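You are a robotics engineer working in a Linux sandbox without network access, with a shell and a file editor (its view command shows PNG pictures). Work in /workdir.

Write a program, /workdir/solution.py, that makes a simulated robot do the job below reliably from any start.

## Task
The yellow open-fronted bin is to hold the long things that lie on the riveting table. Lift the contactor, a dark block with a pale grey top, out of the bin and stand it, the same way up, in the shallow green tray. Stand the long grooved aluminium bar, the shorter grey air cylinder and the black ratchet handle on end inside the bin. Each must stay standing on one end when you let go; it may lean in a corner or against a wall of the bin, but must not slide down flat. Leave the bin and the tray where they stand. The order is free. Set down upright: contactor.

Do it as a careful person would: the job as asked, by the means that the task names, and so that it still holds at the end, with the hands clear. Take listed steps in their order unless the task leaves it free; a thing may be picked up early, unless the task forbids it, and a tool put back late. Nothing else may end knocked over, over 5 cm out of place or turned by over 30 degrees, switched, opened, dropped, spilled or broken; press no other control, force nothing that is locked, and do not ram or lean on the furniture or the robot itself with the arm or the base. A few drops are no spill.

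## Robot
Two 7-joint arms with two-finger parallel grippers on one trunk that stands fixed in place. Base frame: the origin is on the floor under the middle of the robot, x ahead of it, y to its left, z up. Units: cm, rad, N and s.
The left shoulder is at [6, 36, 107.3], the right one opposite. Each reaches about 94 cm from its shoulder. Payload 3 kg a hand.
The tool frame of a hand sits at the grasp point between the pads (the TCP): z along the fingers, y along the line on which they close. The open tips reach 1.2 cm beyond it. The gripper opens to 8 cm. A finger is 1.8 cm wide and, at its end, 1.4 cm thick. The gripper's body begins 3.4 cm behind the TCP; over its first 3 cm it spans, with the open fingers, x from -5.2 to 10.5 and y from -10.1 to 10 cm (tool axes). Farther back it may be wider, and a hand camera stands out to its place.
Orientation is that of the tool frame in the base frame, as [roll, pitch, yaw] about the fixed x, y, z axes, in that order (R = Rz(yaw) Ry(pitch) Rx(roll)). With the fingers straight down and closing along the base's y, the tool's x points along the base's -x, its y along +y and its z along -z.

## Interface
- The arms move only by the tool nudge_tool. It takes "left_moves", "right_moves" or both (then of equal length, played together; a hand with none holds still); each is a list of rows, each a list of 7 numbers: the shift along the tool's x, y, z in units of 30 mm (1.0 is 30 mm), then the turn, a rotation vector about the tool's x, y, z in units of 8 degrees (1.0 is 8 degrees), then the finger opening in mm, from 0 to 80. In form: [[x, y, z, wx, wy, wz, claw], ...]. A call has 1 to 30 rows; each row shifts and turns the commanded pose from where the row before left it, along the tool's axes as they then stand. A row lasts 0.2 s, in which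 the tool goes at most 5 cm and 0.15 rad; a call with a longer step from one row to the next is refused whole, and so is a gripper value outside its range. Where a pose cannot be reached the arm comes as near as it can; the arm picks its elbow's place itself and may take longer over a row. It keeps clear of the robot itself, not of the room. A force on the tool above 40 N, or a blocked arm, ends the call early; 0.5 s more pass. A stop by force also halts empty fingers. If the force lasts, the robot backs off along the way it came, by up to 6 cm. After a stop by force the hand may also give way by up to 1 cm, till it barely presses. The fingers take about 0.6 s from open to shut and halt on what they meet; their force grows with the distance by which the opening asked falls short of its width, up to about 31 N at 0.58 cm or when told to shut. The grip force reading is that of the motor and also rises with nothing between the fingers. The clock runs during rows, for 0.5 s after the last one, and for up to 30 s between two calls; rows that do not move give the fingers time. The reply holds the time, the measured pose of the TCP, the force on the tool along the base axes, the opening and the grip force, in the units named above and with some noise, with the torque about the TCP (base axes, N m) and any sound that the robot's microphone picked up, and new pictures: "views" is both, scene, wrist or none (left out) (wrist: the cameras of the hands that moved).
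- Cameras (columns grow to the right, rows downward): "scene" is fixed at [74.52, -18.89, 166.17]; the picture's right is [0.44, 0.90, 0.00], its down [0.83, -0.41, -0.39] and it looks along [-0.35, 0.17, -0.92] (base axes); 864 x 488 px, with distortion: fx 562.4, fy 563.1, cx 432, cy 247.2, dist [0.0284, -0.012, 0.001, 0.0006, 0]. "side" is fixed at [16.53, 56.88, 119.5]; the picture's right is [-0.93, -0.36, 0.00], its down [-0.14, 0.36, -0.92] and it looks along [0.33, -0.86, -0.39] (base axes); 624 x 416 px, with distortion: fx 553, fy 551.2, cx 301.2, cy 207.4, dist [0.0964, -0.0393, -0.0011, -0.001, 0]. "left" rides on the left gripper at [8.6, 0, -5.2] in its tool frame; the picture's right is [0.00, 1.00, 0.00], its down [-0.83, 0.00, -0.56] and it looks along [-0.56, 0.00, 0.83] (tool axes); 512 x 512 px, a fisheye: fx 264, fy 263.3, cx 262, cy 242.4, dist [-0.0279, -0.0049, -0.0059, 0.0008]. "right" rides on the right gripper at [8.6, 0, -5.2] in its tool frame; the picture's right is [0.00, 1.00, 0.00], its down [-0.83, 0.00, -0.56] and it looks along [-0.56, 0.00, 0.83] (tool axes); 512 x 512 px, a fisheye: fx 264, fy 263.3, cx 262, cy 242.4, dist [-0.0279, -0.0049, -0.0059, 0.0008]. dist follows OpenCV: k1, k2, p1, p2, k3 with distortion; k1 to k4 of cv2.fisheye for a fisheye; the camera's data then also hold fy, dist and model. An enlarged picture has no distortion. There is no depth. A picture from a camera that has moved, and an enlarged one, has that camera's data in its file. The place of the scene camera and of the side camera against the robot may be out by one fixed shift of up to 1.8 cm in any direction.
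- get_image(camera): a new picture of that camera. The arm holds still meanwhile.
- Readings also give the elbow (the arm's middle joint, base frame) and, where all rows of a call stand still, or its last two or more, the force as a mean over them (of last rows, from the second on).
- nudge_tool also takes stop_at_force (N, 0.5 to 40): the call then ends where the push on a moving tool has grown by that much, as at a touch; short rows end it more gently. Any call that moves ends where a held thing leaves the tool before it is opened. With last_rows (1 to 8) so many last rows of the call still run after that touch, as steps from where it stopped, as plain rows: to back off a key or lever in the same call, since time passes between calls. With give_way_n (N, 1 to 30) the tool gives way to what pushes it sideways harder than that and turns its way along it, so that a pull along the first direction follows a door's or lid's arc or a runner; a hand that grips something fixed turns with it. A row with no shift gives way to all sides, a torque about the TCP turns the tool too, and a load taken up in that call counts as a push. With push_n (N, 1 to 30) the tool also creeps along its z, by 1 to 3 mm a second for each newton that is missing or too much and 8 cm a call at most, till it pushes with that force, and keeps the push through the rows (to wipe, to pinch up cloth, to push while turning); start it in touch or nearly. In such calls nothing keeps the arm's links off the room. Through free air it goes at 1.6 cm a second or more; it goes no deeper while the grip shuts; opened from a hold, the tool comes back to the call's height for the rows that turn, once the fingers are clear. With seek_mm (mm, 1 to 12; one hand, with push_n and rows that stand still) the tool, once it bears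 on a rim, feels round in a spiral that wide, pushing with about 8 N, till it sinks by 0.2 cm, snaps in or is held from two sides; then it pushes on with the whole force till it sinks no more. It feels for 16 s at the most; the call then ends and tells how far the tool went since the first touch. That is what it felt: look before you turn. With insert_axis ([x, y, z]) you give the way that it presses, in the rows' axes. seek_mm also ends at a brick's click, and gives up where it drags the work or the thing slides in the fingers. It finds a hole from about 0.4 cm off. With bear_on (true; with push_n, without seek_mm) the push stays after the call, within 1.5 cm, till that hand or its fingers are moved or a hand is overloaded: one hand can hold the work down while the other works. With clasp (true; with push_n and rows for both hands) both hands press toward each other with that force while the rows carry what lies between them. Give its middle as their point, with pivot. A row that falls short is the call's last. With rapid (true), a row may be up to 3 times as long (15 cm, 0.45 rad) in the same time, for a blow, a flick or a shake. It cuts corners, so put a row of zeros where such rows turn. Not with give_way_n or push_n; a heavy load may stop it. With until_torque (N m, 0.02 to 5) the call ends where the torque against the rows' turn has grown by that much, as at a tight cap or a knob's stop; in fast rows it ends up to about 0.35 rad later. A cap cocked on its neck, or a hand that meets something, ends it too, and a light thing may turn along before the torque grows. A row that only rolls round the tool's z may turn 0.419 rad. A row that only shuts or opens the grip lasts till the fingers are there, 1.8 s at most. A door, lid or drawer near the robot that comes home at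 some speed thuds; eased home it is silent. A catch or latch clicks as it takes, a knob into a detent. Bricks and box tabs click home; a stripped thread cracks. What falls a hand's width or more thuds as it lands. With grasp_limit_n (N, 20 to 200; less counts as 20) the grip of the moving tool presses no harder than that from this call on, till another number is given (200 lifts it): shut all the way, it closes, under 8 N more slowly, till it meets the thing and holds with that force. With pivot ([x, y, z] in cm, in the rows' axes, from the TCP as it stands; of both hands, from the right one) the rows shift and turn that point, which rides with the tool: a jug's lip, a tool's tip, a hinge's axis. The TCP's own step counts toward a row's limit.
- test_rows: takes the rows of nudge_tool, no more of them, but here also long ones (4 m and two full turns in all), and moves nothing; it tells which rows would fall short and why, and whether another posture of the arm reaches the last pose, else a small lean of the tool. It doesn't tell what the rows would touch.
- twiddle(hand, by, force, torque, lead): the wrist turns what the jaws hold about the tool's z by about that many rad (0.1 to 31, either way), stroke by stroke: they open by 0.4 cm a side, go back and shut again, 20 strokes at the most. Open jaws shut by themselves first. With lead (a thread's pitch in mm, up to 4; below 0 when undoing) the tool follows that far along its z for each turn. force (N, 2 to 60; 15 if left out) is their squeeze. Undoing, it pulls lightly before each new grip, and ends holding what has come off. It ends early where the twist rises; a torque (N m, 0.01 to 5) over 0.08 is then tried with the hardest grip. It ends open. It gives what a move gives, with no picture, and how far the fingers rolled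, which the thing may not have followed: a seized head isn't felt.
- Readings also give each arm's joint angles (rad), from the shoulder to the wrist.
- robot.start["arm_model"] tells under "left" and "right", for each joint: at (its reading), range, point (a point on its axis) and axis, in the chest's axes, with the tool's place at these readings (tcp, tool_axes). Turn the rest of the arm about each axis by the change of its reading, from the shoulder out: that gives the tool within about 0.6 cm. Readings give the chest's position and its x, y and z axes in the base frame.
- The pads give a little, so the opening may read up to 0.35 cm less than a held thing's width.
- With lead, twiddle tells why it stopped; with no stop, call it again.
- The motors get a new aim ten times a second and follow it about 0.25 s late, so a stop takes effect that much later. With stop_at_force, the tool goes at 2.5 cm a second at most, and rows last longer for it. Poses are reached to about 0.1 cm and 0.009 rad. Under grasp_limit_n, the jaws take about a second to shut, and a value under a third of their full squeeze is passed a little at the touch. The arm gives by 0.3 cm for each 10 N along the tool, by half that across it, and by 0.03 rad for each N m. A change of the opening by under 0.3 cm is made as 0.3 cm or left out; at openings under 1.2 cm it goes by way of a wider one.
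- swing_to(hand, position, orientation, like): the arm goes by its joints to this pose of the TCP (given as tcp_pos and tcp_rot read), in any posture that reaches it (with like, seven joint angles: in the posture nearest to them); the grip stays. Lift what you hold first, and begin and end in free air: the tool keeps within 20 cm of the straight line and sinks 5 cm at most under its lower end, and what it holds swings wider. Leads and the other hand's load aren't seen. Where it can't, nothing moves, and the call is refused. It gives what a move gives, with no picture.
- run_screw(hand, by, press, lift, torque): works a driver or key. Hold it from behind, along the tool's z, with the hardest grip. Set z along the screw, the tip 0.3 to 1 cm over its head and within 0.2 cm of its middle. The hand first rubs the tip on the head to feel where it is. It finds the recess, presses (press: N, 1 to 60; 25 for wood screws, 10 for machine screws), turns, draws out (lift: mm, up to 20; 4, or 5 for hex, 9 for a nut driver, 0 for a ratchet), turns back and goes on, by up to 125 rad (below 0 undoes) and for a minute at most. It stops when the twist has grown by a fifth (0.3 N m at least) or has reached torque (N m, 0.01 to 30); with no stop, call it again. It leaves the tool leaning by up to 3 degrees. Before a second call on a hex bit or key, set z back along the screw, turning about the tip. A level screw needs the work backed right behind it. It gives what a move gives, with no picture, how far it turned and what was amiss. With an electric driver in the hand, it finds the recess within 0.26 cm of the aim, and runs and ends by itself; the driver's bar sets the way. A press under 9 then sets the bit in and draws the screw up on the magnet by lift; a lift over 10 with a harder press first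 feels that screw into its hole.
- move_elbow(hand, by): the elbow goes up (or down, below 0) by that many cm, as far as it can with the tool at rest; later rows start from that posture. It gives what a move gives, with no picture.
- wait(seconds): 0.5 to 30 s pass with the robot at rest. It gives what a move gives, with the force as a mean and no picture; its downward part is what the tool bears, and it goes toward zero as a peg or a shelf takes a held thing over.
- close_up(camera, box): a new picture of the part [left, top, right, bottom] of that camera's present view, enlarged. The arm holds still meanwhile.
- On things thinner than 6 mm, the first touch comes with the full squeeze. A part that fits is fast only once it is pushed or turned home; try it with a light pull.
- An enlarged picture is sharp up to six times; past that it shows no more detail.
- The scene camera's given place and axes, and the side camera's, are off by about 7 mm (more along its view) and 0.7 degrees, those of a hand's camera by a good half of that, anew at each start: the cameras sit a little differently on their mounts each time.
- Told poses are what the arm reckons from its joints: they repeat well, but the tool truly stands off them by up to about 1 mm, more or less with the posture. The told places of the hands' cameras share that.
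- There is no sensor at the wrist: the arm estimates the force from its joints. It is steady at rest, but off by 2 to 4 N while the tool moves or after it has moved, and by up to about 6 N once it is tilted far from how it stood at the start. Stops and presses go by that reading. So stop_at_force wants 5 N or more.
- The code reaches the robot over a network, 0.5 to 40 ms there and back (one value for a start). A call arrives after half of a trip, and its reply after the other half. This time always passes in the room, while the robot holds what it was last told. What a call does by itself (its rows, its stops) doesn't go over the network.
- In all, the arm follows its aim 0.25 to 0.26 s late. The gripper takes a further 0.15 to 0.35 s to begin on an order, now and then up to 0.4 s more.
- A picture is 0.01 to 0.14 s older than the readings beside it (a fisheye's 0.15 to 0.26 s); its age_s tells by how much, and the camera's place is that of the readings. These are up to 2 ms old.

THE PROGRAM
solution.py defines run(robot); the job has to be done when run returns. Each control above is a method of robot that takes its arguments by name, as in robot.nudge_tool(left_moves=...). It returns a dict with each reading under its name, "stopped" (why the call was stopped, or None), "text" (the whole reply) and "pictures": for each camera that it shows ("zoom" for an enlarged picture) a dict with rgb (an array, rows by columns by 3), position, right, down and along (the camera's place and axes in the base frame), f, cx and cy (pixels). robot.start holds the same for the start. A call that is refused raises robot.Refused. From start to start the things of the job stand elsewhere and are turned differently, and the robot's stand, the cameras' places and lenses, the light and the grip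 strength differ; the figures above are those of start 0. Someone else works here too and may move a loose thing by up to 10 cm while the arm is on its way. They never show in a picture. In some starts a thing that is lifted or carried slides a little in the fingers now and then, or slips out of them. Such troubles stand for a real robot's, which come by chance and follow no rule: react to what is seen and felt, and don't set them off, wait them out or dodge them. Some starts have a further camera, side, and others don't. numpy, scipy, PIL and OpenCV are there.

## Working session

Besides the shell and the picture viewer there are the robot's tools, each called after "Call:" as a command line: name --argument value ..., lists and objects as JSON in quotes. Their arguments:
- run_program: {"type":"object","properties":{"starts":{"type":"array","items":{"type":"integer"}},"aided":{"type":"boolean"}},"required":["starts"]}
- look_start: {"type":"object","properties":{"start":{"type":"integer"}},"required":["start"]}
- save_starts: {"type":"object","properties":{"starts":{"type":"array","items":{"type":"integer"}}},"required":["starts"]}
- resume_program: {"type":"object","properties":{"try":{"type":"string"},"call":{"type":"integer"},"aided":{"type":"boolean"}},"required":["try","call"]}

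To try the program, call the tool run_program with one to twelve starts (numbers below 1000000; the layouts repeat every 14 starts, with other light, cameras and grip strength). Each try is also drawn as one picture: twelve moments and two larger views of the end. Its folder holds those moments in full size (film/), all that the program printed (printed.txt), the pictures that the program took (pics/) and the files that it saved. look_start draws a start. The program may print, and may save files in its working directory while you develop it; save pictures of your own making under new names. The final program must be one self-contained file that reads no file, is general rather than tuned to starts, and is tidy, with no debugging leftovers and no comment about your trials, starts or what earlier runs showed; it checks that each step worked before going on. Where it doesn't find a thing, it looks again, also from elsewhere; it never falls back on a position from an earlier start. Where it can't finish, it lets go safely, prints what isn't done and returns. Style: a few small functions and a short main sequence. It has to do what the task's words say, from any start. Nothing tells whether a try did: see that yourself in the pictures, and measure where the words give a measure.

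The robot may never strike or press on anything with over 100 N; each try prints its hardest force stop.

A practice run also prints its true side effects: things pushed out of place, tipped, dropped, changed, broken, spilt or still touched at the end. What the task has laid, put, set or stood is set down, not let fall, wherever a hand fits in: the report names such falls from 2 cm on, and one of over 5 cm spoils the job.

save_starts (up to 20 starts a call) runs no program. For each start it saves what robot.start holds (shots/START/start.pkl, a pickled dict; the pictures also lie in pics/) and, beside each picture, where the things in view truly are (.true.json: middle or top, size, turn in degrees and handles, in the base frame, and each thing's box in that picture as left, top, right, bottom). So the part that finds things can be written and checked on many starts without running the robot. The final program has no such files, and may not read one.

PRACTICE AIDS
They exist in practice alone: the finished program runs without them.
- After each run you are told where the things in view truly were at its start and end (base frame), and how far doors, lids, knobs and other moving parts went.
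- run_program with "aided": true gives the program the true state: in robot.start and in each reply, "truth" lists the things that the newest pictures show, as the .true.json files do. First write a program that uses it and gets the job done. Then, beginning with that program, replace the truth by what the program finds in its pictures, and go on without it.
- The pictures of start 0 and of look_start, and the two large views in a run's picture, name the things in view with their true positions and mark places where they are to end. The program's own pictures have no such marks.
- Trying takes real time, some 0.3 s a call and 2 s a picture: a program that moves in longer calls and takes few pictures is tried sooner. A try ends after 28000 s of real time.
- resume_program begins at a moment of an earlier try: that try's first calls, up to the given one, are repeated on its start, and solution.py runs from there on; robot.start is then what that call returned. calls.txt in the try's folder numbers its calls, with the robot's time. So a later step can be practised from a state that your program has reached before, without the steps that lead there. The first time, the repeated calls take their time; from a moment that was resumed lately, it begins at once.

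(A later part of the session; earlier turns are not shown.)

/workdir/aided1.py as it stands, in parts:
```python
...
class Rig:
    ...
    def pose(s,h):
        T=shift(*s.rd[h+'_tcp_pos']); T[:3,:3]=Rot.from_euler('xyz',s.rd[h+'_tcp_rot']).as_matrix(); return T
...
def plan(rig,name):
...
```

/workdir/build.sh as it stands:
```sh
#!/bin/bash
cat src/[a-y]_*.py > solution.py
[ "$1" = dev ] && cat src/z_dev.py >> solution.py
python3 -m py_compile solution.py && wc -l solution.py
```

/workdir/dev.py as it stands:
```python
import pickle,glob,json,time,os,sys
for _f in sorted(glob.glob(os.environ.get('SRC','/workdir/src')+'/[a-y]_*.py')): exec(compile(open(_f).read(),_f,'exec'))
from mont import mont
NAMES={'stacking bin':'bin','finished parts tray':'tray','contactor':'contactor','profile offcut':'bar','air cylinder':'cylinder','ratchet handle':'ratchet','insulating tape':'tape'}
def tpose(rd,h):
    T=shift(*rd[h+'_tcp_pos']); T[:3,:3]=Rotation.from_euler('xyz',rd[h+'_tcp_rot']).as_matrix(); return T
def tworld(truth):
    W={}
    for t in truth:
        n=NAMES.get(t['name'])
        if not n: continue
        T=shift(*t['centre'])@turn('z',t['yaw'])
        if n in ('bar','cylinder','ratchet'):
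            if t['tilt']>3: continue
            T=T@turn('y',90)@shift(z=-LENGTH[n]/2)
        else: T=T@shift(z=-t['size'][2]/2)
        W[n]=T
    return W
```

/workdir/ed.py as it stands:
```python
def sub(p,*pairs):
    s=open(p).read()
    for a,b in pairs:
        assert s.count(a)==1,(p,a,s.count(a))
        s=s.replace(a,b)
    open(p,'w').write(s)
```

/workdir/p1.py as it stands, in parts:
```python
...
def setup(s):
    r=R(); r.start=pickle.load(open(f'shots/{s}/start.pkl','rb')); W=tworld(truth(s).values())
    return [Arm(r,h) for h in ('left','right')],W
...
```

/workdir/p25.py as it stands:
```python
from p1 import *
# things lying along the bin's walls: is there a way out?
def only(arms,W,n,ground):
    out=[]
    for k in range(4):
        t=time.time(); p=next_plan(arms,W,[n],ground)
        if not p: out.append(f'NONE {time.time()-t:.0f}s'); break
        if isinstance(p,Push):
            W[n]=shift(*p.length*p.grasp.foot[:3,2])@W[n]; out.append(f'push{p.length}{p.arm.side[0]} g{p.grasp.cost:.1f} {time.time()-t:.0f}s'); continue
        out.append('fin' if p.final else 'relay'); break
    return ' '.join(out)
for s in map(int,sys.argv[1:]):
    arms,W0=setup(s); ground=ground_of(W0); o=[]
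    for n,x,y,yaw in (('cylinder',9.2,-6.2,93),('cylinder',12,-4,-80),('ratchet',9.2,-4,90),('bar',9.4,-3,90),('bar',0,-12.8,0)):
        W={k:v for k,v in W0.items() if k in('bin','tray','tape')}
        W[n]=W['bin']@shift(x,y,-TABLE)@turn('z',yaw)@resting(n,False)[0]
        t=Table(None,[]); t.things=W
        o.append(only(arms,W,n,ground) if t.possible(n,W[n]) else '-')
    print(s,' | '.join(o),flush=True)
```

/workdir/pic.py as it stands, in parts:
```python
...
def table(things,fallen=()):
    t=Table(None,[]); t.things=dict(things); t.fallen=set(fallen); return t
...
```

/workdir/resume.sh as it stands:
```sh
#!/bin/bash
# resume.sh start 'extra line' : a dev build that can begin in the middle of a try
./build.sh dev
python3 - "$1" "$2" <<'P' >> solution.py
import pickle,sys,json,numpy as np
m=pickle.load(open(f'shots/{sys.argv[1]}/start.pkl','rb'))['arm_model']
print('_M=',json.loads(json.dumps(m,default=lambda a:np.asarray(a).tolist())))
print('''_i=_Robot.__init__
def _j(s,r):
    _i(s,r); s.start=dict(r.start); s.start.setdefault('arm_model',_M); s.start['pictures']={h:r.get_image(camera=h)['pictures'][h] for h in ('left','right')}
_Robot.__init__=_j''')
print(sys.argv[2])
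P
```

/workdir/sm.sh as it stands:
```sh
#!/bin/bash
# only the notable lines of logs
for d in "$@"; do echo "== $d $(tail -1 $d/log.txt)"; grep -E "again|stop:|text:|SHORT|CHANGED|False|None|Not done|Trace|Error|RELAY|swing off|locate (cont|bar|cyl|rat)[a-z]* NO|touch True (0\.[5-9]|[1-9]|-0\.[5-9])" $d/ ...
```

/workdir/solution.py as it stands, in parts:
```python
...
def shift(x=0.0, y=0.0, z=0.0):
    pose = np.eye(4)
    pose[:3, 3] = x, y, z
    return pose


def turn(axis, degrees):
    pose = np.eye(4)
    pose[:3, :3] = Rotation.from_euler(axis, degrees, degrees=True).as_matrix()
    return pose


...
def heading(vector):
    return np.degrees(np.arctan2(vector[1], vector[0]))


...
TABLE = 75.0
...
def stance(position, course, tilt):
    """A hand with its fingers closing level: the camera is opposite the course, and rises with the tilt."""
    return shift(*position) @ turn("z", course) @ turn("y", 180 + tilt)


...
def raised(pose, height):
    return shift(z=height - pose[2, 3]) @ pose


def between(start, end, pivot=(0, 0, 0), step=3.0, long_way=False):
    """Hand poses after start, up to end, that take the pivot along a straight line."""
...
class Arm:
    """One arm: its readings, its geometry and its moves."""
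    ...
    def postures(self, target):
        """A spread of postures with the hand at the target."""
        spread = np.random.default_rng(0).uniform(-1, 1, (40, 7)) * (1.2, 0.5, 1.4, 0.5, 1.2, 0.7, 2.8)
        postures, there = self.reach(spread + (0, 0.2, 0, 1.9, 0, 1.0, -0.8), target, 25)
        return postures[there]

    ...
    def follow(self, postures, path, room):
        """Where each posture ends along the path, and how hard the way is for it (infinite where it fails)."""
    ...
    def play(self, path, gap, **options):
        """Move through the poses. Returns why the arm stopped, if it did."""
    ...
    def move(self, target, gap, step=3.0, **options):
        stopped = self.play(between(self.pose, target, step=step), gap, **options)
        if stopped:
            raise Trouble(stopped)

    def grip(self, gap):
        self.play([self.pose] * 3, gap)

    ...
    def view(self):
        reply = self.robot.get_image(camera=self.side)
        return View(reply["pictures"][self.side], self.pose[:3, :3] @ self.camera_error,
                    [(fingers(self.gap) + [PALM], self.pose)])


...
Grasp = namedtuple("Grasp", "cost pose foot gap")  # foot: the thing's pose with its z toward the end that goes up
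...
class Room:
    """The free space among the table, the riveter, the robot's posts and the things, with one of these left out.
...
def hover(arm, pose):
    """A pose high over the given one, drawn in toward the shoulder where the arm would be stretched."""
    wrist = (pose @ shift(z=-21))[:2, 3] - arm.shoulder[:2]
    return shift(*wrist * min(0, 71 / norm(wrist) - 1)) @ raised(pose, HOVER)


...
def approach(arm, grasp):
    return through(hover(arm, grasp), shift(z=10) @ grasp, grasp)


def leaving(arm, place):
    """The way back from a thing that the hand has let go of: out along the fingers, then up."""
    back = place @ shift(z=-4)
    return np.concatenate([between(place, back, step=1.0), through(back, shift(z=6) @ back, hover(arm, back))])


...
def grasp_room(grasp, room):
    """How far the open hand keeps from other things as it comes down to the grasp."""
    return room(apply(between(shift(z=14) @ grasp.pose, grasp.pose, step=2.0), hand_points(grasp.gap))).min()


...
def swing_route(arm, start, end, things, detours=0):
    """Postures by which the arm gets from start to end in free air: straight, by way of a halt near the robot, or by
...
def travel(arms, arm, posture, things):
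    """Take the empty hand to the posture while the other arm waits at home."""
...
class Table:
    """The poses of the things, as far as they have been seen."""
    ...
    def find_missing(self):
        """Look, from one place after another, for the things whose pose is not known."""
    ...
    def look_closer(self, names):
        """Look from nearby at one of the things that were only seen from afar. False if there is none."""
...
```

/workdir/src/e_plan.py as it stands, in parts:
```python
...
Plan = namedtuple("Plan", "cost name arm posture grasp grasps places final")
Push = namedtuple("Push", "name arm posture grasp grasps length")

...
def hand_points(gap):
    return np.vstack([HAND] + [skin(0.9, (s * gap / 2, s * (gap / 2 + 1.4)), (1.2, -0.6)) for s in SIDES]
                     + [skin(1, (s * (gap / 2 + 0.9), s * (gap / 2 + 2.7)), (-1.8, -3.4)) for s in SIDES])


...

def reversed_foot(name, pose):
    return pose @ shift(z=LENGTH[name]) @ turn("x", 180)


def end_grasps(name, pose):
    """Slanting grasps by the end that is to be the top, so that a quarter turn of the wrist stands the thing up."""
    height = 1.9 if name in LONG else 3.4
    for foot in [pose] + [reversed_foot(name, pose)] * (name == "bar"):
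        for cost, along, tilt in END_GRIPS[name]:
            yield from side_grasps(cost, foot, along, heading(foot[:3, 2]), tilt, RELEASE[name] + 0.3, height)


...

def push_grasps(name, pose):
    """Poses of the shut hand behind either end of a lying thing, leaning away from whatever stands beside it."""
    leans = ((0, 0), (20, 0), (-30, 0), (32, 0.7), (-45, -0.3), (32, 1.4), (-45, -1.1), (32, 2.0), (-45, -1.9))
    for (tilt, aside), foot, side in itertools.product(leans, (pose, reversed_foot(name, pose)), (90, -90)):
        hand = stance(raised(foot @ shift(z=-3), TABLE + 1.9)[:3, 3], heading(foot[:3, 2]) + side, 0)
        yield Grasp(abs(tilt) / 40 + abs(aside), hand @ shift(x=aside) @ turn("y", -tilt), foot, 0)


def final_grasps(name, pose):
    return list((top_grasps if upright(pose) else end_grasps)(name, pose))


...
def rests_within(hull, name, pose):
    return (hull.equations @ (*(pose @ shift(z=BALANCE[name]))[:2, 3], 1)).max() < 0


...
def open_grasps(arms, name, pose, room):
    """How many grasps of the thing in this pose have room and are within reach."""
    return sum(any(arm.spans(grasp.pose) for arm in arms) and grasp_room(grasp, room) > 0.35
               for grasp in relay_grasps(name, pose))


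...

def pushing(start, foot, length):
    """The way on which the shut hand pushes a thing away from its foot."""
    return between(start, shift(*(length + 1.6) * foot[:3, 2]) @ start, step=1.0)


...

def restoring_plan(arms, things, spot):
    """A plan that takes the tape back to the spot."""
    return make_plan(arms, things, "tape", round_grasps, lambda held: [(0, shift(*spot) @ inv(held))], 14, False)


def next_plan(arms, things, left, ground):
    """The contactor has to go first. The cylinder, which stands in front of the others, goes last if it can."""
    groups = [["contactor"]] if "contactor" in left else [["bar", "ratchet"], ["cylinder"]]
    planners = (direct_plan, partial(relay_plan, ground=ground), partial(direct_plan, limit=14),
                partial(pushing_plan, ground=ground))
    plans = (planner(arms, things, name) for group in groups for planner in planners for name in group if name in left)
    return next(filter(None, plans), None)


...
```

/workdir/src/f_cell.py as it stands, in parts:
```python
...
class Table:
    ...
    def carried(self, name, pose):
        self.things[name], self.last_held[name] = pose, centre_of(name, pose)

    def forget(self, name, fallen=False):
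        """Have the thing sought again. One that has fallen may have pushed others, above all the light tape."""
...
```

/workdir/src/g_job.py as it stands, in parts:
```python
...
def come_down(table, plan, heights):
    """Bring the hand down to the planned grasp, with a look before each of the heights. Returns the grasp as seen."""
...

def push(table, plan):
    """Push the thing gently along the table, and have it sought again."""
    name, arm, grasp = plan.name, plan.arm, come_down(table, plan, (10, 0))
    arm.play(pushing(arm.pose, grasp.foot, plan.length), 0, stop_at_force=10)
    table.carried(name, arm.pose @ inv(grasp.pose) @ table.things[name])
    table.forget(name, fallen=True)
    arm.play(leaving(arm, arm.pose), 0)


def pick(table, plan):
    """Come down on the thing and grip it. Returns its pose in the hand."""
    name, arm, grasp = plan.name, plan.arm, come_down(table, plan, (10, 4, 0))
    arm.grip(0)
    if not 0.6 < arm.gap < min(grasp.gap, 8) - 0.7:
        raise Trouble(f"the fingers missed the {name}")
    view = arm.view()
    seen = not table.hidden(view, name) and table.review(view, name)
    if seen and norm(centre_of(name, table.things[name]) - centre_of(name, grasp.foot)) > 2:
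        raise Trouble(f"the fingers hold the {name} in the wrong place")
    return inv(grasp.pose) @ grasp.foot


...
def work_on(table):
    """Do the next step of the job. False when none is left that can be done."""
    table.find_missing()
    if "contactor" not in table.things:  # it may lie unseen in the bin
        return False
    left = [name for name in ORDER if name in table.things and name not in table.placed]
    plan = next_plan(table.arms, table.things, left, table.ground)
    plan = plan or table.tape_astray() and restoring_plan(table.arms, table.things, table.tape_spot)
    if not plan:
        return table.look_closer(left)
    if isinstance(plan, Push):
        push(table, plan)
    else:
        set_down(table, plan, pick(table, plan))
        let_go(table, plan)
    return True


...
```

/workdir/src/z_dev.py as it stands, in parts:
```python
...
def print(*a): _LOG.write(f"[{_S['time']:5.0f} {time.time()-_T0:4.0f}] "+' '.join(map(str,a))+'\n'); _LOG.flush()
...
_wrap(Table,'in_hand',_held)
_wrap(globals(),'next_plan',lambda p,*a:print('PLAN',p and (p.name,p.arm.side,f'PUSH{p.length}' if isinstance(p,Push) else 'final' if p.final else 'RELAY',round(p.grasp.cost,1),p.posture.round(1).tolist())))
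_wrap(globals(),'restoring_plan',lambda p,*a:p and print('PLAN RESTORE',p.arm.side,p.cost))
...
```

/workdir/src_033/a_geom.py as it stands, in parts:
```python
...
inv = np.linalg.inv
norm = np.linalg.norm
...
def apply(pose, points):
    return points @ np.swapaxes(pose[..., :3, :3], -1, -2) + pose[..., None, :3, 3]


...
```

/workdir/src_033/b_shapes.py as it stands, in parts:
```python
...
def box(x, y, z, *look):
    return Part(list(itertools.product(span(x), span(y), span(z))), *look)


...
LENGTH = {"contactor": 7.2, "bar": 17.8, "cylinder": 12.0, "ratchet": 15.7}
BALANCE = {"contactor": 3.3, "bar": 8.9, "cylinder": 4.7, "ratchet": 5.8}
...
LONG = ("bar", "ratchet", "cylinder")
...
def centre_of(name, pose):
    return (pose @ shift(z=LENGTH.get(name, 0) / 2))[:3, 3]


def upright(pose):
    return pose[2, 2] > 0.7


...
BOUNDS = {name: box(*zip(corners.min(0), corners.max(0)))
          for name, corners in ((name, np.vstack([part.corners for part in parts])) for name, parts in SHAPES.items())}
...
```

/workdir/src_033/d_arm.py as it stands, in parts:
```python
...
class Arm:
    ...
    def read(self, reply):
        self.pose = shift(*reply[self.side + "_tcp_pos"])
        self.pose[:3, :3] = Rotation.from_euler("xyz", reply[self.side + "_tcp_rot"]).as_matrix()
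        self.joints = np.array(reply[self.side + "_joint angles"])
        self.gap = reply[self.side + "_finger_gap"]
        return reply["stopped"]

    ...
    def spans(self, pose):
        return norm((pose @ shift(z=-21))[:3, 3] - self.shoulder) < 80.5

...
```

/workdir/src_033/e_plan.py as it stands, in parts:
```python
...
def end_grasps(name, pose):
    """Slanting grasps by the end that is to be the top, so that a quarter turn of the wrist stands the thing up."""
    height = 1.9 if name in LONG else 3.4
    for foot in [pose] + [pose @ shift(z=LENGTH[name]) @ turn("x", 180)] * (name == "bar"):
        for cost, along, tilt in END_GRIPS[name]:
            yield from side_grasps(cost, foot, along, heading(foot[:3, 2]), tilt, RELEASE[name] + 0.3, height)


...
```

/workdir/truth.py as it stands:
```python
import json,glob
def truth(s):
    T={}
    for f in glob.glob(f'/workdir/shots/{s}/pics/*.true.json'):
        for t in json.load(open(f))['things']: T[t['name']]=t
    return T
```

```bash
cd /workdir && cat > p27.py <<'E'
from p1 import *
for s in range(14):
    arms,W=setup(s); T=inv(W['bin'])@W['tray']; c=apply(T,BOUNDS['tray'].corners); print(s,'tray',T[:2,3].round(0),'xmin',c[:,0].min().round(1),'at y',c[c[:,0].argmin(),1].round(0),end=' ; ')
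    print([(n[:3],apply(inv(W['bin']),centre_of(n,W[n]))[0,:2].round(0).tolist()) for n in LONG])
E
python3 p27.py; python3 p26.py 0 | grep -v "^   [0-9.]* 5" | sed 's/np.float64//g; s/np\.//g' | cut -c1-150
```

```text
0 tray [27.  9.] xmin 18.7 at y 3.0 ; [('bar', [2.0, -18.0]), ('rat', [27.0, -13.0]), ('cyl', [34.0, -11.0])]
1 tray [27.  6.] xmin 18.0 at y 2.0 ; [('bar', [4.0, -18.0]), ('rat', [26.0, -11.0]), ('cyl', [41.0, -14.0])]
2 tray [22. 12.] xmin 13.0 at y 7.0 ; [('bar', [2.0, -17.0]), ('rat', [28.0, -15.0]), ('cyl', [38.0, 1.0])]
3 tray [18.  9.] xmin 11.6 at y 1.0 ; [('bar', [-4.0, -16.0]), ('rat', [25.0, -11.0]), ('cyl', [36.0, -7.0])]
4 tray [29.  8.] xmin 19.2 at y 11.0 ; [('bar', [14.0, -9.0]), ('rat', [25.0, -15.0]), ('cyl', [40.0, -10.0])]
5 tray [18. 13.] xmin 9.8 at y 7.0 ; [('bar', [8.0, -19.0]), ('rat', [23.0, -9.0]), ('cyl', [42.0, -3.0])]
6 tray [29. 10.] xmin 20.7 at y 5.0 ; [('bar', [-8.0, -18.0]), ('rat', [21.0, -13.0]), ('cyl', [38.0, -16.0])]
7 tray [26.  5.] xmin 17.4 at y 10.0 ; [('bar', [6.0, -18.0]), ('rat', [23.0, -16.0]), ('cyl', [36.0, -17.0])]
8 tray [34.  9.] xmin 24.8 at y 11.0 ; [('bar', [2.0, -18.0]), ('rat', [17.0, -6.0]), ('cyl', [47.0, -9.0])]
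9 tray [35. 10.] xmin 26.1 at y 14.0 ; [('bar', [-1.0, -18.0]), ('rat', [22.0, -8.0]), ('cyl', [45.0, -5.0])]
10 tray [28.  8.] xmin 18.4 at y 6.0 ; [('bar', [-18.0, -14.0]), ('rat', [22.0, -10.0]), ('cyl', [34.0, -4.0])]
11 tray [25. 12.] xmin 17.1 at y 6.0 ; [('bar', [13.0, -13.0]), ('rat', [26.0, -14.0]), ('cyl', [34.0, -8.0])]
12 tray [37. 10.] xmin 27.7 at y 7.0 ; [('bar', [8.0, -17.0]), ('rat', [27.0, -15.0]), ('cyl', [40.0, -16.0])]
13 tray [21.  7.] xmin 12.9 at y 12.0 ; [('bar', [-5.0, -22.0]), ('rat', [35.0, -15.0]), ('cyl', [18.0, -22.0])]
cylinder 9.2 -6.2 0
   0.0 9 [-0.25 -0.35  1.29] [-1.  -6.3 -3.4] False 31 [(True_, 26, (inf)), (True_, 35, (inf))]
   0.5 9 [-0.34 -0.25  1.29] [ 9.6 -0.4 -4.9] False 31 [(True_, 26, (1.7)), (True_, 32, (1.5))]
   0.8 9 [-0.33 -0.2   1.29] [-1.9 -8.3 -5.3] False 31 [(True_, 26, (inf)), (True_, 33, (inf))]
   1.5 9 [-0.21 -0.21  1.29] [ 8.1 -0.4 -5.8] False 31 [(True_, 25, (0.7)), (True_, 30, (0.4))]
   1.4 9 [-0.19 -0.19  1.29] [-1.9 -8.3 -4.4] False 31 [(True_, 25, (inf)), (False_, 34, (inf))]
   2.2 9 [-0.19 -0.14  1.29] [10.1  0.4 -5.6] False 31 [(True_, 25, (0.7)), (True_, 30, (0.4))]
   2.2 9 [-0.19 -0.31  1.29] [-1.  -8.3 -3.4] False 31 [(True_, 25, (inf)), (False_, 34, (inf))]
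   2.8 9 [-0.2  -0.09  1.29] [11.   1.3 -7. ] False 31 [(True_, 25, (0.7)), (True_, 30, (0.4))]
   3.0 9 [-0.33 -0.34  1.29] [ 7.4 -0.4 -6.3] False 31 [(True_, 25, (inf)), (False_, 34, (inf))]
cylinder 12 -4 0
   0.0 9 [-0.31 -0.32  1.95] [ -1.9  -5.3 -10. ] True 16 [(True_, 26, (inf)), (True_, 35, (inf))]
   0.5 9 [-0.24 -0.16  1.95] [ 9.6 -1.3 -4.9] True 16 [(True_, 26, (1.4)), (True_, 32, (1.0))]
   0.8 9 [-0.35 -0.28  1.95] [  1.9   2.4 -10. ] True 16 [(True_, 26, (inf)), (True_, 34, (inf))]
   1.5 9 [-0.19 -0.16  1.95] [ 8.1 -1.3 -5.8] True 16 [(True_, 17, (1.0)), (True_, 31, (0.3))]
   1.4 9 [-0.3  -0.18  1.95] [-1.9 -7.3 -8.2] True 16 [(True_, 25, (inf)), (True_, 34, (inf))]
   2.2 9 [ 0.1  -0.28  1.95] [ 7.4 -1.3 -6.3] True 16 [(True_, 16, (1.0)), (True_, 31, (0.3))]
   2.2 9 [-0.32 -0.17  1.95] [-1.   6.3 -3.4] True 16 [(True_, 25, (inf)), (True_, 34, (inf))]
   2.8 9 [ 0.63 -0.31  1.95] [ 7.4 -1.3 -6.3] True 16 [(True_, 16, (1.0)), (True_, 31, (0.3))]
   3.0 9 [-0.33 -0.22  1.95] [-1.9 -7.3 -5.3] True 16 [(True_, 25, (inf)), (False_, 34, (inf))]
bar 9.4 -3 0
   0.0 9 [-0.25 -0.25  1.8 ] [ -1.9  -1.5 -10. ] True 7 [(False_, 26, (inf)), (True_, 34, (inf))]
   0.5 9 [-0.34 -0.25  1.8 ] [-3.8 -1.6 -4.6] True 7 [(False_, 26, (inf)), (True_, 31, (1.3))]
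   0.8 9 [-0.32 -0.15  1.8 ] [ 1.9 -1.5 -7.2] True 7 [(False_, 26, (inf)), (True_, 32, (inf))]
   1.5 9 [-0.15 -0.32  1.8 ] [ 9.6  0.4 -4.9] True 7 [(False_, 25, (inf)), (True_, 30, (0.4))]
   1.4 9 [-0.21 -0.21  1.8 ] [ 5.9  0.  -7.8] True 7 [(False_, 26, (inf)), (False_, 34, (inf))]
   2.2 9 [-0.32 -0.32  1.8 ] [ 7.4  1.3 -6.3] True 7 [(False_, 25, (inf)), (True_, 30, (0.3))]
   2.2 9 [-0.1  -0.07  1.8 ] [-1.  -1.8 -2.6] True 7 [(False_, 26, (inf)), (False_, 34, (inf))]
   2.8 9 [-0.32 -0.31  1.8 ] [ 7.4 -0.4 -6.3] True 7 [(False_, 25, (inf)), (True_, 30, (0.3))]
   3.0 9 [-0.24 -0.07  1.8 ] [-1.  -1.8 -2.6] True 7 [(False_, 26, (inf)), (False_, 34, (inf))]
```

```bash
cd /workdir && ./resume.sh 151 'pass' && cat >> solution.py <<'E'
def _run(robot):
    arms=[Arm(robot,s) for s in ('left','right')]; t=Table(robot,arms); t.fallen={'cylinder'}; t.sought={'bar','ratchet','tape'}
    t.find_missing(); t.look_closer(['bin']); t.look_closer(['cylinder'])
    t.things.pop('bar',None); t.things.pop('ratchet',None)
    t.things['bar']=t.things['bin']@shift(3.2,5.6,.4)
    name='cylinder'; pose=t.things[name]; room=Room(t.things,name); print((inv(t.things['bin'])@pose).round(2))
    best=None
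    for along,side,tilt,aside in itertools.product((3,4.5),(90,-90),(-32,-38),(0.6,1.0)):
        hand=stance(raised(pose@shift(z=along),TABLE+2.67+1.45)[:3,3],heading(pose[:3,2])+side,0)@shift(x=aside)@turn('y',tilt)
        g=Grasp(0,hand,pose,0); f=grasp_room(g,room); print(along,side,tilt,aside,round(f,2))
        if f>.35 and not best: best=g
    arm=arms[1]; po=arm.postures(hover(arm,best.pose)); end=shift(*-7*pose[:3,2])@best.pose
    st=arm.follow(po,np.concatenate([approach(arm,best.pose),between(best.pose,end)]),room)[1]
    p=next(q for q in po[np.argsort(st)] if swing_route(arm,arm.home,q,t.things))
    def say(tag):
        r=robot.wait(seconds=0.5); arm.view(); c=_S['truth'].get('cylinder'); b=_S['truth'].get('bin')
        print(tag,arm.pose[:3,3].round(2),r['right_contact_force'],c and (c['centre'],c['yaw'],c['tilt']),b and b['centre'])
    travel(arms,arm,p,t.things); arm.grip(0); say('hover'); arm.move(shift(z=10)@best.pose,0); say('high'); arm.move(shift(z=0.6)@best.pose,0,stop_at_force=12); say('above')
    down=(-arm.pose[2,:3]).tolist()
    print(arm.play([arm.pose]*5,0,push_n=7,insert_axis=down)); say('press')
    print(arm.play(between(arm.pose,shift(*-7*pose[:3,2])@arm.pose,step=0.4),0,push_n=7,insert_axis=down)); say('dragged')
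    arm.play(leaving(arm,arm.pose),0); say('left')
E
```

```text
1323 solution.py
```

Call:
resume_program --try "035_start151" --call 99 --aided true

```text
start 151: the program ran to its end; ended at 353 s after 29 calls; force stops 0; side effects: none; picture: runs/037_start151/film.png
truly, at the start (base frame, cm): contactor middle [63.6, -4.2, 79.0], turned -135.0 degrees; done tray top [55.8, -32.0, 75.3], turned 43.0 degrees; air cylinder middle [35.6, -24.2, 76.3], turned -45.0 degrees; profile offcut middle [46.5, -5.3, 76.5], turned 150.0 degrees; ratchet handle middle [36.9, -14.3, 76.1], turned 109.0 degrees; stacking bin middle [65.1, -5.6, 81.2], turned -135.0 degrees; insulating tape middle [77.1, 6.4, 75.9], turned -135.0 degrees; finished parts tray middle [55.8, -32.0, 76.8], turned 43.0 degrees; spin riveter air valve middle [64.1, -46.2, 81.1], turned to 0.0 degrees (shut 0.0, open 90.0); spin riveter peening head middle [89.8, -53.0, 98.9], slid to 0.0 (shut 0.0, open 6.0)
truly, at the end (base frame, cm): contactor middle [56.0, -32.8, 78.9], turned -47.0 degrees; done tray top [55.8, -32.0, 75.3], turned 43.0 degrees; air cylinder middle [50.0, -4.2, 76.3], turned -41.0 degrees; bin top [65.4, -5.8, 75.4], turned -134.0 degrees; profile offcut middle [67.1, -12.1, 84.3], turned -75.0 degrees; ratchet handle middle [66.3, -4.6, 83.2], turned -75.0 degrees; stacking bin middle [65.4, -5.8, 81.2], turned -134.0 degrees; finished parts tray middle [55.8, -32.0, 76.8], turned 43.0 degrees; insulating tape middle [77.1, 6.4, 75.9], turned -135.0 degrees
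truly, parts that move: spin riveter air valve turns from 0 (shut) to 90 (open) degrees: 0 at the start, 0 to 0 on the way, 0 at the end; spin riveter peening head slides from 0 (shut) to 60 (open) mm: 0 at the start, 0 to 0 on the way, 0 at the end; spin riveter loading slide slides from 0 (shut) to 140 (open) mm: 0 at the start, 0 to 0 on the way, 0 at the end
```

```bash
cd /workdir && cut -c1-170 runs/037_start151/log.txt | tail -45
```

```text
[  290  775] cal left [-0.24 -0.22  0.38] 1.09
[  290  775] cal right [ 0.12 -0.8   0.17] 1.14
[  294  787]   p1 locate bin ok 0.97/0.52 d101 
[  294  789]   p1 locate tray ok 0.86/0.55 d101 err[0.1, -0.3] yaw0.1 tilt0
[  294  790]   p1 locate tape ok 1.06/0.00 d106 
[  294  792]   p1 locate contactor ok 1.09/0.37 d98 err[0.3, -0.3, -0.0] yaw0.9 tilt0
[  294  794]   p1 locate bar NO 0.59/0.53 d97 err[-7.6, 3.5, -7.8] yaw29.2 tilt90 est0
[  294  801]   p1 locate cylinder ok 0.65/0.39 d96 err[0.4, -0.1, 0.1] yaw-0.3 tilt0
[  294  805]   p1 locate ratchet NO 0.60/0.58 d111 err[23.7, -1.7, -6.9] yaw-58.0 tilt90 est0
[  320  870]   p2 locate bin ok 0.94/0.43 d33 err[0.0, -0.3] yaw0.2 tilt0
[  324  883]   p3 locate cylinder ok 0.66/0.36 d32 err[0.0, -0.3, 0.1] yaw-0.3 tilt0
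[  324  883] [[ -0.    -1.    -0.04   9.43]
 [  0.    -0.04   1.   -12.3 ]
 [ -1.     0.     0.     1.4 ]
 [  0.     0.     0.     1.  ]]
[  324  883] 3 90 -32 0.6 0.79
[  324  883] 3 90 -32 1.0 0.79
[  324  883] 3 90 -38 0.6 0.79
[  324  883] 3 90 -38 1.0 1.19
[  324  883] 3 -90 -32 0.6 -0.18
[  324  883] 3 -90 -32 1.0 -0.21
[  324  883] 3 -90 -38 0.6 -0.17
[  324  883] 3 -90 -38 1.0 -0.19
[  324  883] 4.5 90 -32 0.6 0.11
[  324  883] 4.5 90 -32 1.0 0.51
[  324  883] 4.5 90 -38 0.6 0.73
[  324  883] 4.5 90 -38 1.0 0.87
[  324  883] 4.5 -90 -32 0.6 -0.18
[  324  883] 4.5 -90 -32 1.0 -0.33
[  324  883] 4.5 -90 -38 0.6 -0.25
[  324  883] 4.5 -90 -38 1.0 -0.17
[  333  908] hover [ 51.87  -6.79 102.02] [1.3, 1.1, -0.7] ([54.5, -8.1, 76.3], -41.0, 0) [65.4, -5.8, 81.2]
[  336  917] high [51.81 -6.9  89.06] [1.0, 1.0, 0.1] ([54.5, -8.1, 76.3], -41.0, 0) [65.4, -5.8, 81.2]
[  341  931] above [51.86 -6.78 79.79] [1.1, 0.1, 0.2] ([54.5, -8.1, 76.3], -41.0, 0) [65.4, -5.8, 81.2]
[  342  936] None
[  343  940] press [51.85 -6.79 79.23] [-1.4, -0.7, 6.9] ([54.6, -8.1, 76.3], -41.0, 0) [65.4, -5.8, 81.2]
[  348  956] None
[  349  960] dragged [46.59 -2.3  79.24] [2.3, -1.6, 7.1] ([50.0, -4.2, 76.3], -41.0, 0) [65.4, -5.8, 81.2]
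[  353  972] left [ 45.29  -3.94 101.66] [0.6, 0.4, -2.2] ([50.0, -4.2, 76.3], -41.0, 0) [65.4, -5.8, 81.2]
[  353  972] END
```

```bash
cd /workdir && python3 - <<'E'
import re
from ed import sub
s=open('src/e_plan.py').read()
a=s.index('def push_grasps'); b=s.index('def final_grasps')
s=s[:a]+'''def press_grasps(name, pose):
    """Poses of the shut hand just over the top of a lying thing, leaning away from whatever stands beside it."""
    leans, height = ((0, 0), (20, 0), (-25, 0), (32, 0.3), (-45, -0.3), (40, 0.7)), 2 * pose[2, 3] - TABLE + 1.9
    for (tilt, aside), along, side in itertools.product(leans, range(3, 16 if name == "bar" else 7, 3), range(4)):
        hand = stance(raised(pose @ shift(z=along), height)[:3, 3], heading(pose[:3, 2]) + 90 * side, 0)
        cost = abs(tilt) / 40 + abs(aside) + abs(along - BALANCE[name]) / 6
        yield Grasp(cost, hand @ shift(x=aside) @ turn("y", -tilt), pose, 0)


'''+s[b:]
a=s.index('def pushing(start'); b=s.index('def restoring_plan')
s=s[:a]+'''def freeing_steps(arms, things, name, ground):
    """Clear shifts of a lying thing, about along its length, that leave more room to grip it. Each with its cost."""
    pose, room = things[name], Room(things, name)
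    hull = ConvexHull(np.vstack([ground, apply(things["bin"], box(12, 15, 1).corners)[:, :2]]))
    axis, before = np.linspace((0, 0, 0), (0, 0, LENGTH[name]), 30), open_grasps(arms, name, pose, room)
    for angle, length in itertools.product((0, 180, 25, -25, 155, -155), range(3, 16, 2)):
        step = shift(*length * (turn("z", angle) @ pose)[:3, 2])
        if rests_within(hull, name, step @ pose) and room(apply(between(pose, step @ pose, step=1), axis)).min() > 0.6:
            after = open_grasps(arms, name, step @ pose, room)
            if after > before + 2:
                yield (length - min(after, 20)) / 4 + (angle % 180 > 0), step


def dragging_plan(arms, things, name, ground):
    """A plan to draw a lying thing, under the fingertips, out of a spot where the hand has no room to grip it."""
    room, presses = Room(things, name), () if upright(things[name]) else press_grasps(name, things[name])
    presses = [grasp for grasp in presses if grasp_room(grasp, room) > 0.35]
    options = [(cost + grasp.cost, grasp, step) for cost, step in presses and freeing_steps(arms, things, name, ground)
               for grasp in presses if room(apply(between(grasp.pose, step @ grasp.pose), hand_points(0))).min() > 0.35]
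    for (_, grasp, step), arm in itertools.product(sorted(options, key=lambda option: option[0])[:100], arms):
        start, end = grasp.pose, step @ grasp.pose
        postures = arm.postures(hover(arm, start)) if arm.spans(start) else []
        if len(postures):
            strain = arm.follow(postures, np.vstack([approach(arm, start), between(start, end), leaving(arm, end)]), room)[1]
            for posture in postures[np.argsort(strain)[:np.isfinite(strain).sum()]]:
                if swing_route(arm, arm.home, posture, things):
                    return Drag(name, arm, posture, grasp, press_grasps, step)


'''+s[b:]
open('src/e_plan.py','w').write(s)
sub('src/e_plan.py',
('Push = namedtuple("Push", "name arm posture grasp grasps length")','Drag = namedtuple("Drag", "name arm posture grasp grasps step")'),
('''def reversed_foot(name, pose):
    return pose @ shift(z=LENGTH[name]) @ turn("x", 180)


''',''),
('[reversed_foot(name, pose)] *','[pose @ shift(z=LENGTH[name]) @ turn("x", 180)] *'),
('partial(pushing_plan,','partial(dragging_plan,'),
('''            strain = arm.follow(postures, np.vstack([approach(arm, start), between(start, end), leaving(arm, end)]), room)[1]
''','''            path = np.concatenate([approach(arm, start), between(start, end), leaving(arm, end)])
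            strain = arm.follow(postures, path, room)[1]
'''))
s=open('src/g_job.py').read()
a=s.index('def push(table'); b=s.index('def pick(')
s=s[:a]+'''def drag(table, plan):
    """Press lightly on the thing and draw it over the table. It is then sought again."""
    name, arm = plan.name, plan.arm
    come_down(table, plan, (10, 0))
    path = [arm.pose] * 5 + list(between(arm.pose, plan.step @ arm.pose, step=0.65))
    arm.play(path, 0, push_n=7, insert_axis=(-arm.pose[2, :3]).tolist())
    arm.play(leaving(arm, arm.pose), 0)
    table.carried(name, plan.step @ table.things[name])
    table.forget(name, fallen=True)


'''+s[b:]
s=s.replace("isinstance(plan, Push):\n        push(","isinstance(plan, Drag):\n        drag(")
open('src/g_job.py','w').write(s)
sub('src/z_dev.py',("f'PUSH{p.length}' if isinstance(p,Push)","f'RELAY-DRAG{norm(p.step[:3,3]):.0f}' if isinstance(p,Drag)"))
sub('p25.py',("if isinstance(p,Push):","if isinstance(p,Drag):"),("W[n]=shift(*p.length*p.grasp.foot[:3,2])@W[n]; out.append(f'push{p.length}","W[n]=p.step@W[n]; out.append(f'drag{norm(p.step[:3,3]):.0f}"))
E
awk 'length>120 {print FILENAME": "FNR}' src/[a-y]*.py; time ./par.sh p25.py 11 0 1 2 3 4 5 6 7 8 9 10 12 13
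```

```text
11 drag7l g0.9 3s relay | drag11l g0.7 4s fin | drag7l g1.6 3s relay | drag11l g1.6 3s fin | drag11l g0.5 2s fin
0 drag7l g0.9 3s relay | drag11l g0.7 4s fin | drag9l g1.6 3s relay | drag13l g1.6 3s fin | drag11l g0.5 3s fin
1 drag7l g0.9 3s relay | drag11l g0.7 3s relay | drag9l g1.6 3s relay | drag13l g1.6 4s fin | drag11l g0.5 3s fin
2 drag7l g0.9 3s relay | drag11l g0.7 4s fin | drag9l g1.6 2s relay | drag13l g1.6 3s fin | drag11l g0.5 3s fin
3 drag7l g0.9 2s relay | - | drag9l g1.6 3s relay | drag11l g1.6 2s fin | drag11l g0.5 3s fin
4 drag7l g0.9 3s relay | drag11l g0.7 4s fin | drag9l g1.6 3s relay | drag11l g1.6 3s fin | drag11l g0.5 3s fin
5 drag7l g0.9 3s relay | drag11l g0.7 3s fin | drag9l g1.6 2s relay | drag13l g1.6 3s fin | drag11l g0.5 3s fin
6 drag7l g0.9 4s relay | drag11l g0.7 4s fin | drag9l g1.6 3s relay | drag13l g1.6 4s fin | drag11l g0.5 3s fin
7 drag7l g0.9 3s relay | drag11l g0.7 5s fin | drag9l g1.6 3s relay | drag13l g1.6 3s fin | drag11l g0.5 3s fin
8 drag7l g0.9 2s relay | drag11l g0.7 3s fin | drag9l g1.6 2s relay | drag13l g1.6 2s fin | drag11l g0.5 3s fin
9 drag7l g0.9 2s relay | drag11l g0.7 3s fin | drag9l g1.6 3s relay | drag11l g1.6 3s fin | drag11l g0.5 3s fin
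10 drag7l g0.9 3s relay | drag11l g0.7 4s fin | drag7l g1.6 3s relay | drag11l g1.6 3s fin | drag11l g0.5 3s fin
12 drag7l g0.9 3s relay | drag11l g0.7 5s relay | drag9l g1.6 3s relay | drag13l g1.6 3s fin | drag11l g0.5 4s fin
13 drag7l g0.9 3s relay | drag11r g0.7 3s fin | drag9l g1.6 3s relay | drag13l g1.6 3s fin | drag11l g0.5 4s fin
real	5m39.692s
user	10m58.104s
sys	0m0.450s
```

```bash
cd /workdir && ./build.sh dev
```

```text
1326 solution.py
```

Call:
run_program --starts '[151,156]' --aided true

```text
start 151: the program ran to its end; ended at 455 s after 147 calls; force stops 0; side effects: none; picture: runs/038_start151/film.png
truly, at the start (base frame, cm): contactor middle [63.6, -4.2, 79.0], turned -135.0 degrees; done tray top [55.8, -32.0, 75.3], turned 43.0 degrees; air cylinder middle [35.6, -24.2, 76.3], turned -45.0 degrees; profile offcut middle [46.5, -5.3, 76.5], turned 150.0 degrees; ratchet handle middle [36.9, -14.3, 76.1], turned 109.0 degrees; stacking bin middle [65.1, -5.6, 81.2], turned -135.0 degrees; insulating tape middle [77.1, 6.4, 75.9], turned -135.0 degrees; finished parts tray middle [55.8, -32.0, 76.8], turned 43.0 degrees; spin riveter air valve middle [64.1, -46.2, 81.1], turned to 0.0 degrees (shut 0.0, open 90.0); spin riveter peening head middle [89.8, -53.0, 98.9], slid to 0.0 (shut 0.0, open 6.0)
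truly, at the end (base frame, cm): contactor middle [56.0, -32.8, 78.9], turned -47.0 degrees; done tray top [55.8, -32.0, 75.3], turned 43.0 degrees; air cylinder middle [60.9, -2.0, 81.4], turned -135.0 degrees; bin top [65.1, -5.6, 75.4], turned -135.0 degrees; profile offcut middle [66.9, -12.0, 84.3], turned -136.0 degrees; ratchet handle middle [66.3, -4.8, 83.2], turned -137.0 degrees; spin riveter air valve middle [64.1, -46.2, 81.1], turned to 0.0 degrees (shut 0.0, open 90.0); finished parts tray middle [55.8, -32.0, 76.8], turned 43.0 degrees
truly, parts that move: spin riveter air valve turns from 0 (shut) to 90 (open) degrees: 0 at the start, 0 to 0 on the way, 0 at the end; spin riveter peening head slides from 0 (shut) to 60 (open) mm: 0 at the start, 0 to 0 on the way, 0 at the end; spin riveter loading slide slides from 0 (shut) to 140 (open) mm: 0 at the start, 0 to 0 on the way, 0 at the end

start 156: the program ran to its end; ended at 326 s after 143 calls; force stops 0; side effects: none; picture: runs/038_start156/film.png
truly, at the start (base frame, cm): contactor middle [66.3, 10.1, 79.0], turned -135.0 degrees; done tray top [60.5, -15.1, 75.3], turned 34.0 degrees; air cylinder middle [41.8, -18.9, 76.3], turned 117.0 degrees; bin top [67.7, 8.6, 75.4], turned -135.0 degrees; profile offcut middle [53.9, 19.6, 76.5], turned -135.0 degrees; ratchet handle middle [36.6, -0.5, 76.1], turned 32.0 degrees; spin riveter air valve middle [60.6, -42.7, 81.1], turned to 0.0 degrees (shut 0.0, open 90.0); finished parts tray middle [60.5, -15.1, 76.8], turned 34.0 degrees; spin riveter peening head middle [86.3, -49.5, 98.9], slid to 0.0 (shut 0.0, open 6.0); spin riveter loading slide middle [85.1, -50.6, 79.7], slid to 0.0 (shut 0.0, open 14.0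); stacking bin middle [67.7, 8.6, 81.2], turned -135.0 degrees; insulating tape middle [79.8, 20.7, 75.9], turned -135.0 degrees
truly, at the end (base frame, cm): contactor middle [60.5, -14.6, 78.9], turned 153.0 degrees; done tray top [60.5, -15.1, 75.3], turned 34.0 degrees; air cylinder middle [63.7, 12.5, 81.4], turned -136.0 degrees; bin top [67.7, 8.6, 75.4], turned -135.0 degrees; profile offcut middle [69.2, 2.7, 84.3], turned -150.0 degrees; ratchet handle middle [69.1, 9.9, 83.2], turned -151.0 degrees; spin riveter air valve middle [60.6, -42.7, 81.1], turned to 0.0 degrees (shut 0.0, open 90.0)
truly, parts that move: spin riveter air valve turns from 0 (shut) to 90 (open) degrees: 0 at the start, 0 to 0 on the way, 0 at the end; spin riveter peening head slides from 0 (shut) to 60 (open) mm: 0 at the start, 0 to 0 on the way, 0 at the end; spin riveter loading slide slides from 0 (shut) to 140 (open) mm: 0 at the start, 0 to 0 on the way, 0 at the end
```

```bash
cd /workdir && ./sm.sh runs/038_start151 runs/038_start156; grep -n -A45 "slipped out" runs/038_start151/log.txt | cut -c1-150 | tail -50; cat runs/038_start151/printed.txt | head
```

```text
== runs/038_start151 [  455 1737] END
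238 stop: row 16 (right hand): the held thing left the tool; the comm [[45.83, -4.04, 87.29]]
239 AGAIN: the ratchet slipped out
311 stop: row 24 (right hand): the held thing left the tool; the comm [[53.4, 2.94, 90.55]]
312 AGAIN: the ratchet slipped out
450 PLAN None
== runs/038_start156 [  326 1197] END
37 AGAIN: the contactor has to be taken another way
153 PLAN ('ratchet', 'left', 'RELAY', 0.0)
186 p23 locate ratchet NO 0.68/0.43 d12 err[-0.1, -0.1, 0.0] yaw-0.9
321 PLAN None
57-[  267  978]   p24 locate ratchet ok 1.04/0.47 d20 err[-0.1, 0.2, -0.0] yaw-0.3 tilt90 est0
58-[  274  998]   p25 locate ratchet ok 1.11/0.53 d15 err[-0.1, -0.0, -0.0] yaw-1.0 tilt90 est0
59-[  281 1021]   p26 locate ratchet ok 1.05/0.54 d11 err[-0.2, -0.1, -0.0] yaw0.8 tilt90 est0
60-[  281 1021]   picked gap 0.8 q [0.4, 0.9, 0.6, 1.8, -1.0, 1.5, -0.3]
61-[  281 1042]   way 40 top 7.3 at [-1.8  0.2]
62-[  311 1158]    stop: nudge_tool stopped in row 24 (right hand): the held thing left the tool; the comm [[53.4, 2.94, 90.55]]
63:[  312 1160] Starting the step again: the ratchet slipped out
64-[  318 1178]   p27 locate tape ok 1.05/0.00 d106 
65-[  318 1184]   p27 locate ratchet ok 1.03/0.50 d98 err[-0.1, -0.1, -0.0] yaw0.6 tilt0
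66-[  318 1184] PLAN ('ratchet', 'left', 'final', 0, [0.7, 0.2, -0.6, 2.0, 0.9, 1.3, 0.9])
67-[  331 1215]   p28 locate bin ok 0.92/0.55 d42 err[-0.1, -0.4] yaw0.2 tilt0
68-[  331 1217]   p28 locate tape ok 1.31/0.00 d42 err[-0.4, -0.2] yaw20.3 tilt0
69-[  331 1220]   p28 locate ratchet ok 1.35/0.63 d35 err[-0.1, -0.2, -0.0] yaw0.6 tilt0
70-[  339 1244]   p29 locate ratchet ok 1.30/0.65 d20 err[-0.1, -0.1, -0.0] yaw0.6 tilt0
71-[  346 1265]   p30 locate ratchet ok 1.38/0.62 d14 err[0.0, 0.0, -0.0] yaw0.3 tilt0
72-[  353 1293]   p31 locate ratchet ok 1.19/0.49 d10 err[0.2, 0.2, -0.0] yaw0.6 tilt0
73-[  353 1293]   picked gap 1.18 q [0.6, 0.7, -0.4, 2.0, 1.2, 1.2, 0.5]
74-[  353 1294]   way 29 top 7.5 at [-1.8  0.2]
75-[  363 1347]   p32 held ratchet 1.10 a-0.6 s-0.1 | 1.12 a-0.6 s-0.1 |  gap1.18 z7.5 err[0.0, -0.0, 0.0] yaw-1.0 tilt78 est78
76-[  368 1371]   p33 held ratchet 0.93 a-0.3 s-0.1 | 0.94 a-0.6 s-0.1 |  gap1.18 z1.9 err[0.0, -0.0, 0.1] yaw15.9 tilt89 est90
77-[  374 1392]   touch True 0.09
78-[  374 1399]   p34 held ratchet 0.99 a2.2 s-0.0 | 1.01 a2.3 s-0.0 |  gap1.18 z0.5 err[0.0, -0.0, 0.1] yaw88.1 tilt89 est90
79-[  380 1422]   p35 stands ratchet True 0.64 err[0.1, -0.0, 0.0] yaw45.8 tilt90 est90
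80-[  380 1425] PLAN ('cylinder', 'right', 'final', 0, [0.6, -0.4, -0.6, 2.6, 0.4, 1.4, 0.8])
81-[  390 1456]   p36 locate cylinder ok 0.72/0.48 d35 err[0.1, -0.1, 0.1] yaw-0.5 tilt0
82-[  396 1477]   p37 locate cylinder ok 0.76/0.57 d20 err[0.2, -0.2, 0.1] yaw-0.5 tilt0
83-[  403 1498]   p38 locate cylinder ok 0.95/0.71 d14 err[0.1, -0.1, 0.1] yaw-0.0 tilt0
84-[  411 1525]   p39 locate cylinder ok 0.93/0.67 d10 err[0.1, -0.1, 0.0] yaw-0.4 tilt0
85-[  411 1525]   picked gap 2.7 q [0.6, 0.4, -0.5, 2.6, 0.9, 1.0, 0.1]
86-[  411 1526]   way 27 top 8.0 at [ 0.  -5.8]
87-[  420 1578]   p40 locate tray ok 0.66/0.00 d40 err[0.7, -0.8] yaw-0.9 tilt0
88-[  420 1579]   p40 held cylinder 0.73 a0.6 s-0.1 | 0.75 a0.0 s-0.1 |  gap2.7 z7.8 err[-0.0, -0.1, 0.2] yaw0.3 tilt54 est54
89-[  420 1580]   way 12 top 8.1 at [ 0.  -5.8]
90-[  425 1605]   p41 locate tray ok 0.67/0.00 d40 err[0.6, -0.7] yaw-0.7 tilt0
91-[  425 1606]   p41 held cylinder 0.72 a0.6 s-0.1 | 0.72 a0.6 s-0.1 |  gap2.7 z7.9 err[-0.0, 0.0, 0.1] yaw0.3 tilt54 est54
92-[  425 1606]   way 12 top 8.2 at [ 0.  -5.8]
93-[  430 1627]   p42 locate tray ok 0.67/0.00 d40 err[0.6, -0.8] yaw-0.6 tilt0
94-[  430 1628]   p42 held cylinder 0.74 a-0.4 s-0.2 | 0.75 a-0.4 s-0.1 |  gap2.7 z7.9 err[0.0, -0.0, 0.2] yaw0.3 tilt54 est54
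95-[  435 1657]   p43 locate tray NO 0.33/0.00 d40 err[-0.1, -2.2] yaw7.3 tilt0
96-[  435 1659]   p43 held cylinder 0.37 a-14.8 s0.7 | 0.57 a36.5 s-1.1 |  gap2.7 z3.0 err[-0.0, 0.0, 0.1] yaw-10.9 tilt90 est90
97-[  443 1695]   touch True 0.18
98-[  444 1701]   p44 locate tray NO 0.13/0.00 d37 err[-3.9, 0.1] yaw52.9 tilt0
99-[  444 1701]   p44 held cylinder  gap2.7 z0.6 err[-0.1, 0.1, 0.1] yaw-15.1 tilt90 est90
100-[  450 1722]   p45 stands cylinder True 0.56 err[-0.1, 0.1, 0.0] yaw-66.6 tilt90 est90
101-[  450 1722] PLAN None
102-[  455 1737]   p46 stands bar True 0.92 err[-0.0, -0.0, 0.0] yaw-51.9 tilt90 est90
103-[  455 1737]   p46 stands contactor True 1.1 err[-0.0, -0.0, -0.0] yaw0.3 tilt0
104-[  455 1737]   p46 stands cylinder True 0.61 err[-0.1, 0.1, 0.0] yaw-66.6 tilt90 est90
105-[  455 1737]   p46 stands ratchet True 0.62 err[0.1, -0.0, 0.0] yaw-71.2 tilt90 est90
106-[  455 1737] END
```

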